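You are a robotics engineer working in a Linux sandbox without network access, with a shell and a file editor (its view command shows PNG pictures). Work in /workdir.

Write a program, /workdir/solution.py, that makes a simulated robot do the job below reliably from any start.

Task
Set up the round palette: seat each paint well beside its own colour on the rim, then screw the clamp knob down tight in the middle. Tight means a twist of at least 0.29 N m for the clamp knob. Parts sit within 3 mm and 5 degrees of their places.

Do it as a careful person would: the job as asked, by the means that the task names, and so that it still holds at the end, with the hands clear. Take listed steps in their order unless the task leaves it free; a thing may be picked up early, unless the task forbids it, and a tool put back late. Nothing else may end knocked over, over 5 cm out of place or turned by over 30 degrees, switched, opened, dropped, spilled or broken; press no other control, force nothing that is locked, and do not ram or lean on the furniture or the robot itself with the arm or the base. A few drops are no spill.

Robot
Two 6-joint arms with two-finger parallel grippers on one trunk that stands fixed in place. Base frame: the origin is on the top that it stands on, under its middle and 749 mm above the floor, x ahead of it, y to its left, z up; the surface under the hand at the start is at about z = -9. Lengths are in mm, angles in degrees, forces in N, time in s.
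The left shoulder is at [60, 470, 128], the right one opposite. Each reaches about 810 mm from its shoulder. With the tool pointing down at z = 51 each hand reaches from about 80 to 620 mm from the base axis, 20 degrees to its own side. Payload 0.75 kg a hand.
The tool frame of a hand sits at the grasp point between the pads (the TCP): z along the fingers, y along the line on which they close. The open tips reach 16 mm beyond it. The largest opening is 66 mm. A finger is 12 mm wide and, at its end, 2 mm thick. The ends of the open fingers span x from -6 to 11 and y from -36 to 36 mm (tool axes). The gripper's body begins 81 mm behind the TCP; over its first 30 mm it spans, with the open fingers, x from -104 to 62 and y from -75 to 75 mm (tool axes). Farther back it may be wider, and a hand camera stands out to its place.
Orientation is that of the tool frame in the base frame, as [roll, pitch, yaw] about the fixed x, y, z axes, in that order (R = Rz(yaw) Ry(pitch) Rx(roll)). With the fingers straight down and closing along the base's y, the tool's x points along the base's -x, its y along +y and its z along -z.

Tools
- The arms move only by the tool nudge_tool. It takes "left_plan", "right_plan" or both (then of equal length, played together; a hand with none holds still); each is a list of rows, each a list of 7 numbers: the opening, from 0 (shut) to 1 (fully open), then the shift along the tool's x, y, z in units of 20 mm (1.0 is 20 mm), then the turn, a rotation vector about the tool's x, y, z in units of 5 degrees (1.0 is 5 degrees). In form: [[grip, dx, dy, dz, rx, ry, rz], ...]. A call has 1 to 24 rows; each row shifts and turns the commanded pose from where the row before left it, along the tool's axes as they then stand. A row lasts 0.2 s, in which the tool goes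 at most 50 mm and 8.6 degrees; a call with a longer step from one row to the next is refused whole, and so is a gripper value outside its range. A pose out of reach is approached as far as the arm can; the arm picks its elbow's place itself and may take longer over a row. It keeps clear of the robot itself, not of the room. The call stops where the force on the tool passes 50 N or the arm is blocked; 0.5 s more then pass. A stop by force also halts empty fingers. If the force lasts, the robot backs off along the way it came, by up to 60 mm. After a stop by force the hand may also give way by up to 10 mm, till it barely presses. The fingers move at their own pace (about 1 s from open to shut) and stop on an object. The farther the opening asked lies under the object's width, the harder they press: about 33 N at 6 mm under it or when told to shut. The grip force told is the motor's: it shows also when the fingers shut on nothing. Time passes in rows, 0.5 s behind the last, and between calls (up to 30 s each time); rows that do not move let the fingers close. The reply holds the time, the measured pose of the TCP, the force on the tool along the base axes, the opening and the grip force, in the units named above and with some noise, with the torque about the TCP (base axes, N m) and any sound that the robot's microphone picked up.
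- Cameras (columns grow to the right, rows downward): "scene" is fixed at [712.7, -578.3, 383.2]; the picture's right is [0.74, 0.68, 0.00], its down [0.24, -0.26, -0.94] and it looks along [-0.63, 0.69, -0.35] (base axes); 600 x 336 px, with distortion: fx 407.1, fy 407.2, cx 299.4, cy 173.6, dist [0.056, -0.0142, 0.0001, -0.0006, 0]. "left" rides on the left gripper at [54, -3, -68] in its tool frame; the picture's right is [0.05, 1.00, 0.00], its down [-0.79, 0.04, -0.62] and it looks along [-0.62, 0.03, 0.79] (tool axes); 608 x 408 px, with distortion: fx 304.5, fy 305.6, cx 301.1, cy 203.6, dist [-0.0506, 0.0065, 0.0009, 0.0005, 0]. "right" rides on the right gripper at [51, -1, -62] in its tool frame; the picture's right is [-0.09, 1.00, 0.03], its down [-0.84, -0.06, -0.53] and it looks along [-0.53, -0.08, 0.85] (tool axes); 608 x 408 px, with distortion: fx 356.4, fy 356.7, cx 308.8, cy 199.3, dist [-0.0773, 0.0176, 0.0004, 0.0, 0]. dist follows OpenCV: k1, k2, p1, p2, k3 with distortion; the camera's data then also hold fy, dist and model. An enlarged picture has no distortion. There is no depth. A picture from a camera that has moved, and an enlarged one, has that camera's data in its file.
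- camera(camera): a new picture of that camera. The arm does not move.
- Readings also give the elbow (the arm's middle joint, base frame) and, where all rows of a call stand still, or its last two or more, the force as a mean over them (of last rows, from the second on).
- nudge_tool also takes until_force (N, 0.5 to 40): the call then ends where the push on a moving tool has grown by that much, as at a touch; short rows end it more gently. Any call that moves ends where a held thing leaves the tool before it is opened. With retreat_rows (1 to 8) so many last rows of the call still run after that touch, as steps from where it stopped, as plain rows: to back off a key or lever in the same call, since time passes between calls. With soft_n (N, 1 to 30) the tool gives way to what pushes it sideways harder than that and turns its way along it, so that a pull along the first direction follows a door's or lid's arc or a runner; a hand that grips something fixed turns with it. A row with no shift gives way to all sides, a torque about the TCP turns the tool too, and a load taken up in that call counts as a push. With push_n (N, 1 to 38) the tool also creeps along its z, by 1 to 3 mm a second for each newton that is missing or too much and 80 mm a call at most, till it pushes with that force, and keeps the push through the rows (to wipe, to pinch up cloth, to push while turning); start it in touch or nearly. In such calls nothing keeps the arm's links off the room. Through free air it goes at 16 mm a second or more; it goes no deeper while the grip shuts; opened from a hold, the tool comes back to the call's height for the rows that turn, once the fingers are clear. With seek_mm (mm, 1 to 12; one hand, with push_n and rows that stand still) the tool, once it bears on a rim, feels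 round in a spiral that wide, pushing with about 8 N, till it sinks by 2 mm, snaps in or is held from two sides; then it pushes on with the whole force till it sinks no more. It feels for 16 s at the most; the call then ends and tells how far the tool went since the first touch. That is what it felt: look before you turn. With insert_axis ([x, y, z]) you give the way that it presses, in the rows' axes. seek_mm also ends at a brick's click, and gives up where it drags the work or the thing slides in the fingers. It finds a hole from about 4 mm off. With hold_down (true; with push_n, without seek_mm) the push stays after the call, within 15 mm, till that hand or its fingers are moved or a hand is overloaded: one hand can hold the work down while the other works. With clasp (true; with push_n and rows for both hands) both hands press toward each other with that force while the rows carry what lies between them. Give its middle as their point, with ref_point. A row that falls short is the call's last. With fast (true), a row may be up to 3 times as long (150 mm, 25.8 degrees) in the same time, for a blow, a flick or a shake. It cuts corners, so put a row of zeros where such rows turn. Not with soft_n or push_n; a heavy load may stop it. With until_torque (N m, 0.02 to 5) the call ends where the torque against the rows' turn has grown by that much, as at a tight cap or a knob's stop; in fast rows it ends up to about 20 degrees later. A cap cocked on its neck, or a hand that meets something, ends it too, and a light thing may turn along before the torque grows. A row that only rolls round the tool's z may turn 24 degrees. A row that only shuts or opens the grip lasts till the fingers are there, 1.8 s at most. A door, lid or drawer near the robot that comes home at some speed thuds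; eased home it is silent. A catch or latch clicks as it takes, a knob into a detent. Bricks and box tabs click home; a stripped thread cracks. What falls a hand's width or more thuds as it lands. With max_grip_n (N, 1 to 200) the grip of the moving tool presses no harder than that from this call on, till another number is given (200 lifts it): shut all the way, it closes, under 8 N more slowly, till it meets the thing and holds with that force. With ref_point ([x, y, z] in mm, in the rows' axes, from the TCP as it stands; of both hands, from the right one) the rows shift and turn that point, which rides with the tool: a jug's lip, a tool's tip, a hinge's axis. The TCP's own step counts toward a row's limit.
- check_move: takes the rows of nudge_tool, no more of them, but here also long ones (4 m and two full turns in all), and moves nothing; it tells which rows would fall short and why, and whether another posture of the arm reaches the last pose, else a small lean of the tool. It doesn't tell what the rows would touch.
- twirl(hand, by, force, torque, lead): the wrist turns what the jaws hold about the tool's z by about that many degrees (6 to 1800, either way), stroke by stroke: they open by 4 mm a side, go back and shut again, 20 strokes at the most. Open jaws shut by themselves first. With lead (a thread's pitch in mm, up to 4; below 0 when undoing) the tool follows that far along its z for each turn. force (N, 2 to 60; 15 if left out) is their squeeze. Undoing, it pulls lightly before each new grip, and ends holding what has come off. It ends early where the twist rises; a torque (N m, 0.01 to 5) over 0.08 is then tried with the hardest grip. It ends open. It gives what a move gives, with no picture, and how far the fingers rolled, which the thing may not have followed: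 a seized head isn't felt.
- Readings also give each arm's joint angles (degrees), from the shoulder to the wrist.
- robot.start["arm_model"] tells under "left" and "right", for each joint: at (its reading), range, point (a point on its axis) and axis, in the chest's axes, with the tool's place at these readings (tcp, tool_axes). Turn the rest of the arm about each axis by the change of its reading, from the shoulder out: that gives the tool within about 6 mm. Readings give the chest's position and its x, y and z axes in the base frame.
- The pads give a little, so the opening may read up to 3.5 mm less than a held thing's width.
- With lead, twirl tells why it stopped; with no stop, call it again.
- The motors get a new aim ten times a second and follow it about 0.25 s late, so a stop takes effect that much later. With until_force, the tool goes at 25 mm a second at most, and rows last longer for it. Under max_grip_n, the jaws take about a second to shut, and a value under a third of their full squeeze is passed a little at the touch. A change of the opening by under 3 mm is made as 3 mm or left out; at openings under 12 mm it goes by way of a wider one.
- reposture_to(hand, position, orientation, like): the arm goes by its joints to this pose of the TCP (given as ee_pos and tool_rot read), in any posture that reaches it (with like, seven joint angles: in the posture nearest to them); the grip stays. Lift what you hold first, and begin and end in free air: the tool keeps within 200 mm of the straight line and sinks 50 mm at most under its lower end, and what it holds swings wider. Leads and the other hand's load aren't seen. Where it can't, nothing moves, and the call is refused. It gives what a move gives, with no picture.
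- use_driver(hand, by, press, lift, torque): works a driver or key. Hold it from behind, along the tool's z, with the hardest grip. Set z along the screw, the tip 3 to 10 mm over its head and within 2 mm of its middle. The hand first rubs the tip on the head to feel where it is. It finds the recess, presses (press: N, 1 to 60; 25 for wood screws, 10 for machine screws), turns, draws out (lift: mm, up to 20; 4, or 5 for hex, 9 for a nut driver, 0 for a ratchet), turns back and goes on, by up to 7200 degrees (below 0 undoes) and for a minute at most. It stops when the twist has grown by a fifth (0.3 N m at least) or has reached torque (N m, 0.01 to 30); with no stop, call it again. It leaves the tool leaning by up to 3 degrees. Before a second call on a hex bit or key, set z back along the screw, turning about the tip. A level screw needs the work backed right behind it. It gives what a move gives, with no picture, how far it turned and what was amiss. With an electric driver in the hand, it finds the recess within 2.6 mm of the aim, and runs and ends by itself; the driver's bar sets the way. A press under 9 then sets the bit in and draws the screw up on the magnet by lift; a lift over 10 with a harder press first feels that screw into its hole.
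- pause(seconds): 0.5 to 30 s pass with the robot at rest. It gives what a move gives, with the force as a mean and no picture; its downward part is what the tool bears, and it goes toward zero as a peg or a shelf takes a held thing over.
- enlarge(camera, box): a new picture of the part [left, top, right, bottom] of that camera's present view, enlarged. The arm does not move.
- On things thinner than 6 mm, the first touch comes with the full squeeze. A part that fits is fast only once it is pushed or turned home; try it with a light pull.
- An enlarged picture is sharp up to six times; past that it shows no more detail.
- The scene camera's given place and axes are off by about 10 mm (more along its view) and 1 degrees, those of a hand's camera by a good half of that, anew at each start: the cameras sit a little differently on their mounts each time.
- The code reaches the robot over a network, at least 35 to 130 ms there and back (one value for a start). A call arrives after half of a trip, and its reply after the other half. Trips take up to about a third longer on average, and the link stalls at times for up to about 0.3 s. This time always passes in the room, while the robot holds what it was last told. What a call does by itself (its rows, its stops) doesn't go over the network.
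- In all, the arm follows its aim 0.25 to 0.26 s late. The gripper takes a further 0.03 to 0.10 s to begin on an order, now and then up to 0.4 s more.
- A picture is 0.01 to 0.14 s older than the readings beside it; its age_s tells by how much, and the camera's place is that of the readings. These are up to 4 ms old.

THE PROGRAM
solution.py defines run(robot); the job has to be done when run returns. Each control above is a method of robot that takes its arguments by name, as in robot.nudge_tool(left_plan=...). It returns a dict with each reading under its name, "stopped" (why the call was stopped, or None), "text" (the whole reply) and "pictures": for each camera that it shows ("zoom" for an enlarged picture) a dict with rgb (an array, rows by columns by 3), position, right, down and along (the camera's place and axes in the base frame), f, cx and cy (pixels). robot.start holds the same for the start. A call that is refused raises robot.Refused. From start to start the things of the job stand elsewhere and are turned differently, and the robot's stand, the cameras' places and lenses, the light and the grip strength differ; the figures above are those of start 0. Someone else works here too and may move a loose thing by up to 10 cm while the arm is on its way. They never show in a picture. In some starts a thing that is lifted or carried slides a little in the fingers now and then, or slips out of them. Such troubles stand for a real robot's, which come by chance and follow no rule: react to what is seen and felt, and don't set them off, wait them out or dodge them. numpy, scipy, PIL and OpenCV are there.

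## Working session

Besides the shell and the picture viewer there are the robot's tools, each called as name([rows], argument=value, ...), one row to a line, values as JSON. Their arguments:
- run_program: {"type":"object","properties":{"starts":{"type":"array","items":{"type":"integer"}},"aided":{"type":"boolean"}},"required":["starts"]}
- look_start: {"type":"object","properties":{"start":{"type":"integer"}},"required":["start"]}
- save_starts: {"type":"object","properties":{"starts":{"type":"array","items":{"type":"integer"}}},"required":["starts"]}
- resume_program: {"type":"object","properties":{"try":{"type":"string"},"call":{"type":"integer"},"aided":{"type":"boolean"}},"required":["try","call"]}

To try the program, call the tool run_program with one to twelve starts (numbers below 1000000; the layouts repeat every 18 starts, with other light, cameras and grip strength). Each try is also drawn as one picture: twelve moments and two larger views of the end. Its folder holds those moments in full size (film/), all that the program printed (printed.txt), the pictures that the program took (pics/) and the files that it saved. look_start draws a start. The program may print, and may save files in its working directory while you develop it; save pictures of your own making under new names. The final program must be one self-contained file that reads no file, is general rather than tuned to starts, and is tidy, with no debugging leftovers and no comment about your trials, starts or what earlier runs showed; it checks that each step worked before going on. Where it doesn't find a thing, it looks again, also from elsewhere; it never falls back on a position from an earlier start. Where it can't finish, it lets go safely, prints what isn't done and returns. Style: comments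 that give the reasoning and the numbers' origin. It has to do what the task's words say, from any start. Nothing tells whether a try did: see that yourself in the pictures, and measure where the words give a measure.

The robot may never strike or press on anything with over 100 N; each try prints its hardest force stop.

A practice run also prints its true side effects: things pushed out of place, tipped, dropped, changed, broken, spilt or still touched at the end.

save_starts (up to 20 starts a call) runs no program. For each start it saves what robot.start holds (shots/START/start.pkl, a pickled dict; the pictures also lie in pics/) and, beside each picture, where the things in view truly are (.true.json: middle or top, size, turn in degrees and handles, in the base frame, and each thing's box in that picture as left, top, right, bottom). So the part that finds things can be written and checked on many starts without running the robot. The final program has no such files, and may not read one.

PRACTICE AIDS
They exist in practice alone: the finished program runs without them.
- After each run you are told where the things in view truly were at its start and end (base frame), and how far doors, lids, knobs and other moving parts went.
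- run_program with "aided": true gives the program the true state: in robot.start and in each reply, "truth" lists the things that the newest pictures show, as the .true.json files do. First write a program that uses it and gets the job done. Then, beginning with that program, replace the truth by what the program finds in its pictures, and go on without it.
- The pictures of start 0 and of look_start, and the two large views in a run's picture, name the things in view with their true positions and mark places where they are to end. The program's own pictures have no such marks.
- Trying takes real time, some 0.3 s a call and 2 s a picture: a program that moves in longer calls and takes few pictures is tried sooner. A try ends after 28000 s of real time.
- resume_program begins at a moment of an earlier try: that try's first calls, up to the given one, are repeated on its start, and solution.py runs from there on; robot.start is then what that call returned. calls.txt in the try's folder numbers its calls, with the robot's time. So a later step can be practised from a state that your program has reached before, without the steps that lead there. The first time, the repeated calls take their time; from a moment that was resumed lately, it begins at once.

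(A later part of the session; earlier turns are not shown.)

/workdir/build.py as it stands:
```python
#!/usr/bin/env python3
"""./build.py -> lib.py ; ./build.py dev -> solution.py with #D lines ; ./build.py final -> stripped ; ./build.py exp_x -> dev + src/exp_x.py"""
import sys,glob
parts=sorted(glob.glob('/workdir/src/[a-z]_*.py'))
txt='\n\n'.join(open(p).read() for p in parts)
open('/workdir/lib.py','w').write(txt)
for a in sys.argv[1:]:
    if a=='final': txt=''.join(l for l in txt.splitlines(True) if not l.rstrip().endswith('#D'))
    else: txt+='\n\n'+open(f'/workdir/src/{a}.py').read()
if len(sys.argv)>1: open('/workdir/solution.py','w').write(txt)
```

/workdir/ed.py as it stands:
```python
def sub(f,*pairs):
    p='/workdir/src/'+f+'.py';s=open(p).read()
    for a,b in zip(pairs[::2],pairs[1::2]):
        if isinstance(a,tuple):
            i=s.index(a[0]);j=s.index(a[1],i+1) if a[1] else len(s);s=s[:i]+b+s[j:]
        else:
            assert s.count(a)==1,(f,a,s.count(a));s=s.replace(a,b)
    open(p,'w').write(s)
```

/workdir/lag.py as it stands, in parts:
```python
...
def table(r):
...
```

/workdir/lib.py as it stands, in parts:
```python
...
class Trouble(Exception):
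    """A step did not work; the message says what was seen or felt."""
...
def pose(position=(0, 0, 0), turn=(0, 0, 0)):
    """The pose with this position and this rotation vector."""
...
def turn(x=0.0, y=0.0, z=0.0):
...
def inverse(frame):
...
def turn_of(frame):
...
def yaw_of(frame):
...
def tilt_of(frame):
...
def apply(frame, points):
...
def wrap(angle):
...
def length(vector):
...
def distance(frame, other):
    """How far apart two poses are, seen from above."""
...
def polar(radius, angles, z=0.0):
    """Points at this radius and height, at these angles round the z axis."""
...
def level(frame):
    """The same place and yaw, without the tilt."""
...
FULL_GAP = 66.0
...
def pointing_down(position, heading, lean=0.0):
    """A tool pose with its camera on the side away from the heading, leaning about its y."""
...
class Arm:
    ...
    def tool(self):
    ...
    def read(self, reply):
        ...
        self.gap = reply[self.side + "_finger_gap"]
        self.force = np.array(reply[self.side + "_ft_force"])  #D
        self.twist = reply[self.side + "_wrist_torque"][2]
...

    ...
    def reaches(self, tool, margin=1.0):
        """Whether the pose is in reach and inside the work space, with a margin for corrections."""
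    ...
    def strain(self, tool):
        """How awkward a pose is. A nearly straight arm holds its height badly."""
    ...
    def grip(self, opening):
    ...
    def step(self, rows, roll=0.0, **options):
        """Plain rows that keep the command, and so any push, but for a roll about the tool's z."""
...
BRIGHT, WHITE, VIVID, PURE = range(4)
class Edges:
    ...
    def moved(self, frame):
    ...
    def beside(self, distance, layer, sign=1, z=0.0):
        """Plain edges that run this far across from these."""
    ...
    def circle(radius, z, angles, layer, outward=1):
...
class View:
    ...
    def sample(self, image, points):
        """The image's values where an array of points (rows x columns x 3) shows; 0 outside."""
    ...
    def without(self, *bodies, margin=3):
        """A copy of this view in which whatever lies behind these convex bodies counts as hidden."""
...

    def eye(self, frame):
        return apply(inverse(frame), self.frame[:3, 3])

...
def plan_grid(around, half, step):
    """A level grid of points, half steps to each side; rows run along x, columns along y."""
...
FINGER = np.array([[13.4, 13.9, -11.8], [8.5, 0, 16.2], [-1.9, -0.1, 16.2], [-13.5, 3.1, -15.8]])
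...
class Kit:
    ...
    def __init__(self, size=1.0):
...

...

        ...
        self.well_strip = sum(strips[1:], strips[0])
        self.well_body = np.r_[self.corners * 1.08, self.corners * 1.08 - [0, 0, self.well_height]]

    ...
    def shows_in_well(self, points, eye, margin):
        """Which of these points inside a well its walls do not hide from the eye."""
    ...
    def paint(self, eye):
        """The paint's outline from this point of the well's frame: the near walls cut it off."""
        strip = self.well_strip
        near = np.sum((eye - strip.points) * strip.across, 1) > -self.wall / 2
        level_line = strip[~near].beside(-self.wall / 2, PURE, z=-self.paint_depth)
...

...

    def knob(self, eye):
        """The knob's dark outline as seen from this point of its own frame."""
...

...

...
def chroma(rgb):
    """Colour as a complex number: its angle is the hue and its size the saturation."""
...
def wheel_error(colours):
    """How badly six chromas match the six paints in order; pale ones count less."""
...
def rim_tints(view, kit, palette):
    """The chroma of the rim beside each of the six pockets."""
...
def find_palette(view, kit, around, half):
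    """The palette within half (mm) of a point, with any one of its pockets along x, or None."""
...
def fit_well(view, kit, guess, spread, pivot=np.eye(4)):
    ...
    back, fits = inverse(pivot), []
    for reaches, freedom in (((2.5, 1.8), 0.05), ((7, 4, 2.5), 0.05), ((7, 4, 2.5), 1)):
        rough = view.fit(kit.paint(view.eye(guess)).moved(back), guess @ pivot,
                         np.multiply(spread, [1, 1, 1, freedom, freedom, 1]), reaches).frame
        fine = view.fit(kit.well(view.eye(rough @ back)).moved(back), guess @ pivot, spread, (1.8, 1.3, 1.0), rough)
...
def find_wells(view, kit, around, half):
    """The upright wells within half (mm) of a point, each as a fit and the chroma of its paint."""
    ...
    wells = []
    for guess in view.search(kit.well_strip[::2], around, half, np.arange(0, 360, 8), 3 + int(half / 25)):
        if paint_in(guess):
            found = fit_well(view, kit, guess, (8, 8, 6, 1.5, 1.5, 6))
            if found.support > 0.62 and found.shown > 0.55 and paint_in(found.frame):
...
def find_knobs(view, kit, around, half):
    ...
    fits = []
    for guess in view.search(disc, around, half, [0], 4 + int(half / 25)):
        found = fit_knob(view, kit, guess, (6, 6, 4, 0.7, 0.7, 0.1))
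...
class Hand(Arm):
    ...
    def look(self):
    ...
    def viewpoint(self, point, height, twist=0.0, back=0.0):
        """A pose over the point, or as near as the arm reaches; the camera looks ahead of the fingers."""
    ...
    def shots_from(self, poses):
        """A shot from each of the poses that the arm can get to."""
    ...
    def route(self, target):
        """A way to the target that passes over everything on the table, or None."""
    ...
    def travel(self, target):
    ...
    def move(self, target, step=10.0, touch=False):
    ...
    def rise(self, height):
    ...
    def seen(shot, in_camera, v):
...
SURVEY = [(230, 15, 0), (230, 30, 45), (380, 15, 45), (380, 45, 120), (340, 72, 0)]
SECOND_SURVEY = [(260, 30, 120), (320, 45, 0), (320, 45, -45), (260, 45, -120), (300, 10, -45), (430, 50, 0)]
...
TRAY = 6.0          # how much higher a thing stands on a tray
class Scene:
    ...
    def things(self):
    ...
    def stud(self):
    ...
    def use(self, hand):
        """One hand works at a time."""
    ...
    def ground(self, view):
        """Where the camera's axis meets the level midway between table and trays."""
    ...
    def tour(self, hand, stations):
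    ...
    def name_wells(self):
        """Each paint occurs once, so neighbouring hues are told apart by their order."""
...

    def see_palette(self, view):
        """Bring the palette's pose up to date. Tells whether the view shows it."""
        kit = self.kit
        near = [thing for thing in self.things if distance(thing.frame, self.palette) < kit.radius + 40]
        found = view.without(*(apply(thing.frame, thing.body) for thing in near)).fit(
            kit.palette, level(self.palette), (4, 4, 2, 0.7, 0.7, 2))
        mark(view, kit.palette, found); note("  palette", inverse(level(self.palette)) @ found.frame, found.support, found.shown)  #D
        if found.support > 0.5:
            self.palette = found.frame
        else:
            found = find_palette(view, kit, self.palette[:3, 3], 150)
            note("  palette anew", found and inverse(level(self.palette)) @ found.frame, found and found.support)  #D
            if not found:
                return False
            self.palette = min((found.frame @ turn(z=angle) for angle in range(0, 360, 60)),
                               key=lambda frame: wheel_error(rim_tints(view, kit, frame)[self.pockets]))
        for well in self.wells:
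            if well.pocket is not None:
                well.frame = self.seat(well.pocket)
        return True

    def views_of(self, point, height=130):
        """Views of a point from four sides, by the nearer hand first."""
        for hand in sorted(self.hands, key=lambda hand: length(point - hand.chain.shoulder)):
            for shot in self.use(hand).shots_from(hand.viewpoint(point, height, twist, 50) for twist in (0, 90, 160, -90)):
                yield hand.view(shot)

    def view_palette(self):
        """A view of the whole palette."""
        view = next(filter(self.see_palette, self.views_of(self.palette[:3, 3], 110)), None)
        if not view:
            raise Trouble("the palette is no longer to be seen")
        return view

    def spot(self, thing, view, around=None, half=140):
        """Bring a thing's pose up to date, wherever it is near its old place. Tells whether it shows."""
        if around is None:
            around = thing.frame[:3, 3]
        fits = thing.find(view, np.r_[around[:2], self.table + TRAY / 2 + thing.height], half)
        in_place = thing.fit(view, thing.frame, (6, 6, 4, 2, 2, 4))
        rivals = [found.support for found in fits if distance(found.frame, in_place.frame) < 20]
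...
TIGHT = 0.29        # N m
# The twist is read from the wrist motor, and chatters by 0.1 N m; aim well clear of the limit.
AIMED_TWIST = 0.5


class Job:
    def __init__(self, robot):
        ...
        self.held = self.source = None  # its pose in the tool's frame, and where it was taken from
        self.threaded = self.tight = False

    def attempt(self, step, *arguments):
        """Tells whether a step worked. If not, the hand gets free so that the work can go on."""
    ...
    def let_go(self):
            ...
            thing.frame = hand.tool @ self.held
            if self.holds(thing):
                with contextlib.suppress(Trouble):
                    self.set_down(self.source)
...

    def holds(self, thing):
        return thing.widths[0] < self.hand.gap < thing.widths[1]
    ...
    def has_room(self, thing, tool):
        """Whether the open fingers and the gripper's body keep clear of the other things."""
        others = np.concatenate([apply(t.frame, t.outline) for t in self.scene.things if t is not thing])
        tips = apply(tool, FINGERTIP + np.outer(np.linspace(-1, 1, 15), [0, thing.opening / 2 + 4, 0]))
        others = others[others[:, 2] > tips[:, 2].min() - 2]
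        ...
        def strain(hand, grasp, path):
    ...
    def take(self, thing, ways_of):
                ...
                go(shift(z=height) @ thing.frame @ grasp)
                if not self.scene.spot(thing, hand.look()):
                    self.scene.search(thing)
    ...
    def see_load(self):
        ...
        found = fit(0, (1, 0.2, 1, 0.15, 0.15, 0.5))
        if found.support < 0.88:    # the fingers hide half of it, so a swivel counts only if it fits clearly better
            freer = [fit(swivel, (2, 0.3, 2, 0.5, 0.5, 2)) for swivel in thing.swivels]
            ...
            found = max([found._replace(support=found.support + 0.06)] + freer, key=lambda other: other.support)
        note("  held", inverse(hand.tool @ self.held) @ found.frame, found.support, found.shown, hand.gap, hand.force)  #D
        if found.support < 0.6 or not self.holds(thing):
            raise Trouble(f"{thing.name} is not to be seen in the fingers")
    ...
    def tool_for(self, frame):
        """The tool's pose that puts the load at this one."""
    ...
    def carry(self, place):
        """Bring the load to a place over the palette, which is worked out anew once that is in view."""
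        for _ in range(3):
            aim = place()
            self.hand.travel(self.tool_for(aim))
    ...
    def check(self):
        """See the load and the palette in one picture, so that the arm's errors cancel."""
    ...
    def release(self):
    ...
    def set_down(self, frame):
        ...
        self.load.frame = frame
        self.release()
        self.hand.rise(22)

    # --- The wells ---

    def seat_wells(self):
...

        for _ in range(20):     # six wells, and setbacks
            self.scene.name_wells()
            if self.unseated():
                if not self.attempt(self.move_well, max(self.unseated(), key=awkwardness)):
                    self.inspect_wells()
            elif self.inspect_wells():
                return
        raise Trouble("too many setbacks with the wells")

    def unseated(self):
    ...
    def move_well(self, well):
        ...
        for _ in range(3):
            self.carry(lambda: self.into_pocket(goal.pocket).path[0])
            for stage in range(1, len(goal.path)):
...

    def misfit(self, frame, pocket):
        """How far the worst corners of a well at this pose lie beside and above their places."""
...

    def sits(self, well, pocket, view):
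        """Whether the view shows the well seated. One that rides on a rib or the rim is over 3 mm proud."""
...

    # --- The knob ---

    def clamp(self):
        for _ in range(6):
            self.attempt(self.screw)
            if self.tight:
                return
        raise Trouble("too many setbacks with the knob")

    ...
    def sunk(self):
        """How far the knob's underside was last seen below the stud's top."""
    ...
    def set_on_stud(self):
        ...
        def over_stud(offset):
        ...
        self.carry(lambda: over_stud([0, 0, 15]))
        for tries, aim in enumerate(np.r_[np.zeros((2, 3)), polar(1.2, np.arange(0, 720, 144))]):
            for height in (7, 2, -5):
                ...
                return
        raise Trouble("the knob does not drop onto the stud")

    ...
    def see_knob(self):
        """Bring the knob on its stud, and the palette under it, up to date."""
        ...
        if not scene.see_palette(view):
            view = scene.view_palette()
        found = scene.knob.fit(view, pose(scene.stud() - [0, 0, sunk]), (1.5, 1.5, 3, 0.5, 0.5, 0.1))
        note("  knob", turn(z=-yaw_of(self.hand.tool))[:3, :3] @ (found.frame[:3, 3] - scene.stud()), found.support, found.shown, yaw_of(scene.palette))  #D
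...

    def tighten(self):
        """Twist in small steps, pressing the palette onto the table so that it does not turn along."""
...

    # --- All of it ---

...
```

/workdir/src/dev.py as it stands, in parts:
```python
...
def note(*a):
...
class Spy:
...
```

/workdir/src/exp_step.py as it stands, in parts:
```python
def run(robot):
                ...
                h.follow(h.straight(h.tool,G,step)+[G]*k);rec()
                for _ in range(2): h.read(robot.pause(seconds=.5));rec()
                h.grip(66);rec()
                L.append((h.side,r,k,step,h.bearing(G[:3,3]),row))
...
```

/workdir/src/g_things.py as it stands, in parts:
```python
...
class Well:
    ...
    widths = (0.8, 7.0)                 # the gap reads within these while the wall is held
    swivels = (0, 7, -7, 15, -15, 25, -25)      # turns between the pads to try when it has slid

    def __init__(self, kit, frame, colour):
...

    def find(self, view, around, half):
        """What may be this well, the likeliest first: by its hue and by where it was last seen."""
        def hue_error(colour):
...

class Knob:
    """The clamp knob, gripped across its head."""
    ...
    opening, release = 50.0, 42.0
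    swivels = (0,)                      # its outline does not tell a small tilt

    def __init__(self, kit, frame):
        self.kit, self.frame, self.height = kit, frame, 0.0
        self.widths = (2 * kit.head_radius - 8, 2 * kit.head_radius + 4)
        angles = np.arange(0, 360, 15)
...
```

```bash
cd /workdir && python3 - <<'E'
from ed import sub
sub('d_shapes',('        near = np.sum((eye - strip.points)','    def knob'),'''        behind = np.sum((strip.points - eye) * strip.across, 1) - self.wall / 2
        # On a wall that is seen almost edge on, the paint's level merges with the wall's top.
        level_line = strip[behind > 0.15 * eye[2]].beside(-self.wall / 2, PURE, z=-self.paint_depth)
        return (strip[behind < 0].beside(-self.wall / 2 - 0.15, PURE)
                + level_line[self.shows_in_well(level_line.points, eye, 0)])

    def well(self, eye):
        return self.paint(eye) + self.well_top

''','''        self.well_body =''','''        self.well_top = self.well_strip.beside(-self.wall / 2, WHITE, -1) + self.well_strip.beside(self.wall / 2, WHITE)
        self.well_body =''')
sub('c_view','''    def eye(self, frame):''','''    def relative_to(self, frame):
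        other = copy.copy(self)
        other.frame = inverse(frame) @ self.frame
        return other

    def shows(self, points):
        return self.sample(self.clear, points[None])[0] > 0

    def eye(self, frame):''')
sub('e_find','''(((2.5, 1.8), 0.05), ((7, 4, 2.5), 0.05), ((7, 4, 2.5), 1)):
''','''(((2.5, 1.8), (1, 1, 0.05, 0.05, 0.05, 1)), ((7, 4, 2.5), (1, 1, 1, 0.05, 0.05, 1)),
                             ((7, 4, 2.5), 1)):
''','np.multiply(spread, [1, 1, 1, freedom, freedom, 1])','np.multiply(spread, freedom)',
'3 + int(half / 25)','1 + int(half / 20)','(8, 8, 6, 1.5, 1.5, 6)','(8, 8, 6, 3, 3, 6)','4 + int(half / 25)','1 + int(half / 20)')
sub('g_things','''    swivels = (0, 7, -7, 15, -15, 25, -25)      # turns between the pads to try when it has slid
''','','''    swivels = (0,)                      # its outline does not tell a small tilt
''','',
('    def find(self, view, around, half):\n        """What may','class Knob'),'''    def hue_error(self, colour):
        return np.abs(np.angle(colour / self.colour, deg=True))

    def resembles(self, rgb):
        return np.minimum(np.abs(chroma(rgb + 10)), 0.6) * (self.hue_error(chroma(rgb)) < 20)

    def find(self, view, around, half):
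        """What may be this well, the likeliest first: by its hue and by where it was last seen."""
        wells = sorted(find_wells(view, self.kit, around, half),
                       key=lambda w: self.hue_error(w[1]) + min(distance(w[0].frame, self.frame) / 3, 10))
        return [found for found, colour in wells if self.hue_error(colour) < 20]


''','''        self.kit, self.frame, self.height = kit, frame, 0.0
''','''        self.kit, self.height = kit, 0.0
        self.frame = self.origin = frame
''','''    def find(self, view, around, half):
        return find_knobs''','''    def resembles(self, rgb):
        return np.exp(-rgb.max(-1) / 50)

    def find(self, view, around, half):
        return find_knobs''')
open('/workdir/src/g_things.py','a').write('''

def find_askew(view, thing, around, half):
    """A thing that has fallen on or against something, the best fit first.

    Wherever its colour shows, it is sought at several heights and on planes of several slopes.
    """
    grid = plan_grid(around, int(half / 4), 4)
    likeness = cv2.GaussianBlur(thing.resembles(view.sample(view.rgb, grid)) * view.sample(view.clear, grid), (0, 0), 3)
    slopes = np.r_[np.zeros((1, 3)), polar(18, range(0, 360, 60)), polar(36, range(0, 360, 36))]
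    fits = []
    for _ in range(3):
        i, j = np.unravel_index(likeness.argmax(), likeness.shape)
        cv2.circle(likeness, (int(j), int(i)), 9, 0, -1)
        ray = view.frame[:3, 3] - grid[i, j]
        for height, slope in itertools.product((4, 19, 34), slopes):
            plane = pose(grid[i, j] + ray * height / ray[2], slope)
            fits += [thing.fit(view, plane @ found.frame, (4, 4, 4, 5, 5, 4))
                     for found in thing.find(view.relative_to(plane), np.zeros(3), 18)]
    return sorted((found for found in fits if found.support > 0.7), key=lambda found: -found.support * found.shown)
''')
sub('h_scene',('    def see_palette',None),'''    def see_palette(self, view):
        """Bring the palette's pose up to date. Tells whether the view shows it."""
        kit = self.kit
        seated = [well for well in self.wells if well.pocket is not None]
        view = view.without(*(apply(thing.frame, thing.body) for thing in self.things
                              if thing not in seated and distance(thing.frame, self.palette) < kit.radius + 40))
        # Seated wells hide the ribs, and stand in for them.
        bare = view.without(*(apply(well.frame, well.body) for well in seated))
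        edges = sum((kit.well_top[::3].moved(kit.seat(well.pocket)) for well in seated),
                    kit.palette[bare.shows(apply(self.palette, kit.palette.points))])
        found = view.fit(edges, level(self.palette), (4, 4, 2, 0.5, 0.5, 2)) if len(edges.points) else None
        found and (mark(view, edges, found), note("  palette", inverse(level(self.palette)) @ found.frame, found.support, found.shown))  #D
        if found and found.support > 0.55:
            self.palette = found.frame
        else:
            found = find_palette(view, kit, self.palette[:3, 3], 150)
            note("  palette anew", found and inverse(level(self.palette)) @ found.frame, found and found.support)  #D
            if not found:
                return False
            self.palette = min((found.frame @ turn(z=angle) for angle in range(0, 360, 60)),
                               key=lambda frame: wheel_error(rim_tints(view, kit, frame)[self.pockets]))
        for well in seated:
            well.frame = self.seat(well.pocket)
        return True

    def views_of(self, point, height, back):
        """Views of a point from four sides, first by the hand that is nearer to it."""
        for hand in sorted(self.hands, key=lambda hand: length(point - hand.tool[:3, 3])):
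            poses = (hand.viewpoint(point, height, twist, back) for twist in (0, 90, 160, -90))
            yield from map(hand.view, self.use(hand).shots_from(poses))

    def palette_views(self):
        return filter(self.see_palette, self.views_of(self.palette[:3, 3], 100, 35))

    def adopt(self, thing, fits):
        """Take the first of these fits that is not simply another thing. Tells whether there is one."""
        for found in fits:
            if all(length(found.frame[:3, 3] - other.frame[:3, 3]) > 18 for other in self.things if other is not thing):
                note("  spot", thing.name, inverse(thing.frame) @ found.frame, found.support, found.shown, len(fits))  #D
                # A small tilt is the fit's error: what stands on the table or a tray is level.
                thing.frame = level(found.frame) if tilt_of(found.frame) < 6 else found.frame
                return True
        return False

    def spot(self, thing, view, around, half):
        """Bring a thing's pose up to date, if it shows in its old place or on the level round a point."""
        fits = thing.find(view, np.r_[around[:2], self.table + TRAY / 2 + thing.height], half)
        in_place = thing.fit(view, thing.frame, (6, 6, 4, 1, 1, 4))
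        rivals = [found.support for found in fits if distance(found.frame, in_place.frame) < 20]
        if in_place.support > max(rivals, default=0.7) - 0.03 and in_place.shown > 0.5:
            fits.insert(0, in_place)
        return self.adopt(thing, fits)

    def search(self, thing):
        """Look for a thing round where it was last seen, then all over the table."""
        place = np.r_[thing.frame[:2, 3], self.table + thing.height]
        for view in self.views_of(place, 150, 20):
            known = [apply(other.frame, other.outline) for other in self.things
                     if other is not thing and distance(other.frame, thing.frame) < 200]
            if self.adopt(thing, find_askew(view.without(*known, margin=1), thing, place, 160)):
                return
        for hand in self.hands:
            for view in map(hand.view, self.tour(hand, SURVEY + SECOND_SURVEY)):
                if self.spot(thing, view, self.ground(view), 330):
                    return
        raise Trouble(f"{thing.name} is nowhere to be seen right side up")

    def obstacles(self, thing):
        """Points along the tops of all the other things."""
        rim = polar(np.array([[0.77], [0.88], [1]]) * self.kit.radius, np.arange(0, 360, 4)).reshape(-1, 3)
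        return np.concatenate([apply(other.frame, other.outline) for other in self.things if other is not thing]
                              + [apply(self.palette, rim), [self.stud()]])
''')
sub('i_job','''        self.threaded = self.tight = False
''','''        self.lost = None                # a thing that has left the fingers unseen
        self.threaded = self.tight = False
''',
('            if self.holds(thing):\n                with','    def holds'),'''            self.lost = thing
            for place in (thing.origin, self.source):
                if self.load and self.holds(thing) and self.is_free(place, thing) and hand.reaches(self.tool_for(place), 0):
                    with contextlib.suppress(Trouble):
                        self.set_down(place)
        self.load = None
        hand.grip(max(hand.opening, min(hand.gap + 16, FULL_GAP)))

    def find_lost(self):
        if self.lost:
            self.scene.search(self.lost)
            self.lost = None

    def is_free(self, place, thing):
        return all(distance(place, other.frame) > 35 for other in self.scene.things if other is not thing)

''',
'''        others = np.concatenate([apply(t.frame, t.outline) for t in self.scene.things if t is not thing])
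''','''        others = self.scene.obstacles(thing)
''','self.scene.spot(thing, hand.look())','self.scene.spot(thing, hand.look(), thing.frame[:3, 3], 140)',
('        if found.support < 0.88','        note("  held"'),'''        if found.support < 0.72:    # the fingers hide half of it, so a swivel counts only if it fits far better
            freer = [fit(swivel, (2, 0.3, 2, 0.5, 0.5, 2)) for swivel in (0, 7, -7, 15, -15, 25, -25)]
            note("  freer", found.support, np.array([f.support for f in freer]) * 10)  #D
            found = max([found] + freer, key=lambda other: other.support
                        - 0.015 * length(turn_of(inverse(hand.tool @ self.held) @ other.frame)))
''','found.support < 0.6 or','found.support < 0.5 or',
('        for _ in range(20):','        raise Trouble("too many setbacks with the wells")'),'''        for _ in range(20):     # six wells, and setbacks
            self.attempt(self.move_well, max(self.unseated(), key=awkwardness))
            self.find_lost()
            self.inspect_wells()
            if not self.unseated():
                return
''',
('        for _ in range(3):\n            self.carry(lambda','            self.carry(lambda'),'        for _ in range(2):\n',
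('        self.release()\n        self.hand.rise(22)\n        view =','    def misfit'),'''        self.release()
        well.pocket = goal.pocket
        self.hand.rise(22)

''',
('    def sits(','    # --- The knob'),'''    def sits(self, well, view):
        """Whether the view shows the well seated. One that rides on a rib or the rim is over 3 mm proud."""
        seat = self.scene.seat(well.pocket)
        found = well.fit(view, seat, (3, 3, 3, 3, 3, 4))
        aside, proud = self.misfit(found.frame, well.pocket)
        note("  SITS", well.name, inverse(seat) @ found.frame, found.support, aside, proud, np.angle(well.colour, deg=True))  #D
        well.frame = found.frame
        return found.support > 0.7 and aside < 2.5 and proud < 2.2

    def inspect_wells(self):
        """Check all the wells in the palette; one that looks amiss gets a second look from another side."""
        doubtful, views = [well for well in self.scene.wells if well.pocket is not None], self.scene.palette_views()
        for _ in range(2):
            view = next(views, None)
            if not view:
                raise Trouble("the palette is no longer to be seen")
            doubtful = [well for well in doubtful if not self.sits(well, view)]
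            if not doubtful:
                break
        for well in doubtful:
            print(f"Setback: {well.name} does not sit flat in its pocket")
            well.pocket = None
        self.scene.name_wells()

''',
'''            self.attempt(self.screw)
            if self.tight:
                return
''','''            if self.attempt(self.screw):
                return
            self.find_lost()
''',
('        for tries, aim in','        raise Trouble("the knob does not drop'),'''        for tries in range(4):
            for height in (8, 3, -4):
                hand.move(self.tool_for(over_stud([0, 0, height])), 3, touch=height < 0)
                self.check()
                note("  K", tries, height, turn(z=-yaw_of(hand.tool))[:3, :3] @ (knob.frame[:3, 3] - scene.stud()), tilt_of(knob.frame), hand.force)  #D
            if self.sunk() < 1.3:
                hand.step(2, push_n=6, seek_mm=4)
                self.check()
                note("  K seek", knob.frame[:3, 3] - scene.stud(), hand.reply["stopped"])  #D
            if self.sunk() > 1.3 and distance(knob.frame, pose(scene.stud())) < 3:
                return
''',
'''            view = scene.view_palette()
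''','''            view = next(scene.palette_views(), view)
''',
('    def tighten','    # --- All of it'),'''    def hold_palette(self, hand):
        """Press the rim down with shut fingers, leaning outward to leave room. Gives the spot's bearing."""
        scene, middle = self.scene, self.scene.palette[:3, 3]

        def on_rim(bearing, height):    # the tip's corner, midway across the rim
            return pointing_down(scene.palette[:3, 3] + polar(0.89 * scene.kit.radius, bearing, height),
                                 bearing, 38) @ pose(-FINGER[2])

        bearings = hand.bearing(middle) + 180 + np.array([60, -60, 45, -45, 75, -75, 90, -90])
        bearings = sorted((b for b in bearings if hand.reaches(on_rim(b, 0)) and hand.reaches(on_rim(b, 60))),
                          key=lambda b: hand.strain(on_rim(b, 0)) // 10)
        bearing = next((b for b in bearings if hand.route(on_rim(b, 0))), None)
        if bearing is None:
            raise Trouble(f"the {hand.side} hand cannot reach the rim")
        hand.opening = 0.0
        hand.travel(on_rim(bearing, 25))
        if not scene.see_palette(hand.look()):
            raise Trouble("the palette is not under the hand")
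        hand.move(on_rim(bearing, 12), 5)
        hand.move(on_rim(bearing, 6), 3)
        unloaded = hand.force[2]
        for depth in range(3, 20, 2):
            hand.move(on_rim(bearing, -depth), 3, touch=True)
            note("  hold", hand.side, bearing, depth, hand.force, inverse(on_rim(bearing, 0)) @ hand.tool)  #D
            if hand.force[2] - unloaded > HOLD_FORCE:
                return bearing
        raise Trouble(f"the {hand.side} hand does not feel the rim")

    def tighten(self):
        """Twist in small steps while the other hand keeps the palette from turning along."""
        hand = self.hand
        hand.grip(self.scene.knob.release)
        holder = self.scene.use(self.hands[1 - self.hands.index(hand)])
        # The camera bracket, the gripper's longest side, must point away from the other hand.
        away = hand.bearing(self.scene.stud()) - self.hold_palette(holder)
        roll = min(wrap(away + np.array([125, -150])), key=abs)
        for push in (12, 18, 24, 24):
            self.regrip(roll, 1)
            friction = 0.14
            hand.step(8, push_n=push)
            twists = []
            while len(twists) < 10 and not self.tight:
                hand.step(1, roll=2.5)
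                twists.append(hand.twist - friction)
                self.tight = len(twists) >= 3 and np.mean(twists[-3:]) > AIMED_TWIST and min(twists[-3:]) > TIGHT
            note("  TWIST", push, np.array(twists) * 100, hand.gap, hand.force)  #D
            hand.step(8, push_n=1)
            if self.tight:
                hand.grip(self.scene.knob.release)
                hand.rise(30)
                self.see_knob()  #D
                holder.rise(30)
                return
        raise Trouble("the twist on the knob does not rise far enough")

''','AIMED_TWIST = 0.5\n','AIMED_TWIST = 0.5\nHOLD_FORCE = 12.0\n')
sub('b_arm','''_ft_force"])  #D''','''_ft_force"])''')
E
./build.py dev && python3 -c "import lib" && echo ok
```

```text
ok
```

run_program(starts=[9,13], aided=true)

```text
start 9: the program ran to its end; ended at 514 s after 369 calls; force stops 0; side effects: wheel base is still touched; picture: runs/023_start9/film.png
truly, at the start (base frame, mm): round palette middle [176.0, 40.0, 17.0], turned 106.0 degrees; scarlet paint well middle [90.0, 200.0, 10.0], turned 40.0 degrees; gamboge paint well middle [304.0, -137.0, 10.0], turned -31.0 degrees; lemon yellow paint well middle [148.0, 322.0, 10.0], turned -2.0 degrees; phthalo blue paint well middle [16.0, -94.0, 4.0], turned -82.0 degrees; ultramarine paint well middle [224.0, -240.0, 10.0], turned 140.0 degrees; permanent rose paint well middle [196.0, 221.0, 10.0], turned -137.0 degrees; clamp knob middle [219.0, 340.0, 11.0], turned 32.0 degrees; well tray middle [240.0, -196.0, 0.0], turned 91.0 degrees; knob tray middle [139.0, 265.0, 0.0], turned 99.0 degrees
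truly, at the end (base frame, mm): round palette middle [177.0, 38.0, 17.0], turned 106.0 degrees; scarlet paint well middle [134.0, 48.0, 20.0], turned 77.0 degrees; gamboge paint well middle [164.0, 80.0, 20.0], turned 17.0 degrees; lemon yellow paint well middle [207.0, 69.0, 20.0], turned -43.0 degrees; phthalo blue paint well middle [218.0, 27.0, 20.0], turned -104.0 degrees; ultramarine paint well middle [188.0, -4.0, 20.0], turned -164.0 degrees; permanent rose paint well middle [147.0, 7.0, 20.0], turned 136.0 degrees; clamp knob middle [177.0, 38.0, 42.0], turned -142.0 degrees; well tray middle [240.0, -196.0, 0.0], turned 91.0 degrees; knob tray middle [139.0, 265.0, 0.0], turned 99.0 degrees
Setback: row 1 steps farther than a row can; nothing moved
Setback: row 1 steps farther than a row can; nothing moved
Setback: row 1 steps farther than a row can; nothing moved
Setback: row 1 steps farther than a row can; nothing moved
Setback: row 1 steps farther than a row can; nothing moved
Setback: row 1 steps farther than a row can; nothing moved
Setback: too many setbacks with the knob
Not done: the clamp knob is not tight

start 13: the program crashed; ended at 82 s after 62 calls; force stops 0; side effects: none; picture: runs/023_start13/film.png
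truly, at the start (base frame, mm): round palette middle [287.0, 23.0, 22.0], turned -99.0 degrees; scarlet paint well middle [264.0, 218.0, 15.0], turned -156.0 degrees; gamboge paint well middle [279.0, 309.0, 15.0], turned 96.0 degrees; lemon yellow paint well middle [549.0, -120.0, 9.0], turned -129.0 degrees; phthalo blue paint well middle [364.0, -251.0, 15.0], turned -46.0 degrees; ultramarine paint well middle [270.0, -209.0, 15.0], turned 21.0 degrees; permanent rose paint well middle [367.0, 213.0, 15.0], turned 44.0 degrees; clamp knob middle [276.0, -396.0, 10.0], turned -82.0 degrees; well tray middle [311.0, 262.0, 5.0], turned -86.0 degrees; knob tray middle [350.0, -200.0, 5.0], turned -84.0 degrees
truly, at the end (base frame, mm): round palette middle [287.0, 23.0, 22.0], turned -99.0 degrees; scarlet paint well middle [264.0, 218.0, 15.0], turned -156.0 degrees; gamboge paint well middle [279.0, 309.0, 15.0], turned 96.0 degrees; lemon yellow paint well middle [549.0, -120.0, 9.0], turned -129.0 degrees; phthalo blue paint well middle [364.0, -251.0, 15.0], turned -46.0 degrees; ultramarine paint well middle [270.0, -209.0, 15.0], turned 21.0 degrees; permanent rose paint well middle [367.0, 213.0, 15.0], turned 44.0 degrees; clamp knob middle [276.0, -396.0, 10.0], turned -82.0 degrees; knob tray middle [350.0, -200.0, 5.0], turned -84.0 degrees; well tray middle [311.0, 262.0, 5.0], turned -86.0 degrees
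solution.py:432: RuntimeWarning: Mean of empty slice.
  pixel = self.pixel_size(apply(frame, edges.points.mean(0)))
  ret = um.true_divide(
Traceback (most recent call last):
  File "solution.py", line 1676, in run
    try: _run(Spy(robot))
         ~~~~^^^^^^^^^^^^
  File "solution.py", line 1651, in run
    job.attempt(job.work)
    ~~~~~~~~~~~^^^^^^^^^^
  File "solution.py", line 1227, in attempt
    step(*arguments)
    ~~~~^^^^^^^^^^^^
  File "solution.py", line 1633, in work
    self.scene.survey()
    ~~~~~~~~~~~~~~~~~^^
  File "solution.py", line 1052, in survey
    return self.find_parts([shot.hand.view(shot) for shot in shots])
           ~~~~~~~~~~~~~~~^^^^^^^^^^^^^^^^^^^^^^^^^^^^^^^^^^^^^^^^^^
  File "solution.py", line 1102, in find_parts
    for well in find_wells(view, kit, self.ground(view) + [0, 0, kit.well_height], 330)])
                ~~~~~~~~~~^^^^^^^^^^^^^^^^^^^^^^^^^^^^^^^^^^^^^^^^^^^^^^^^^^^^^^^^^^^^^
  File "solution.py", line 726, in find_wells
    found = fit_well(view, kit, guess, (8, 8, 6, 3, 3, 6))
  File "solution.py", line 708, in fit_well
    rough = view.fit(kit.paint(view.eye(guess)).moved(back), guess @ pivot,
            ~~~~~~~~^^^^^^^^^^^^^^^^^^^^^^^^^^^^^^^^^^^^^^^^^^^^^^^^^^^^^^^
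  File "solution.py", line 466, in fit
    found, pixels, shown = self.match(edges, placed(change), reach)
                           ~~~~~~~~~~^^^^^^^^^^^^^^^^^^^^^^^^^^^^^^
  File "solution.py", line 434, in match
    steps = int(min(reach / (0.5 * pixel), 24))
ValueError: cannot convert float NaN to integer
```

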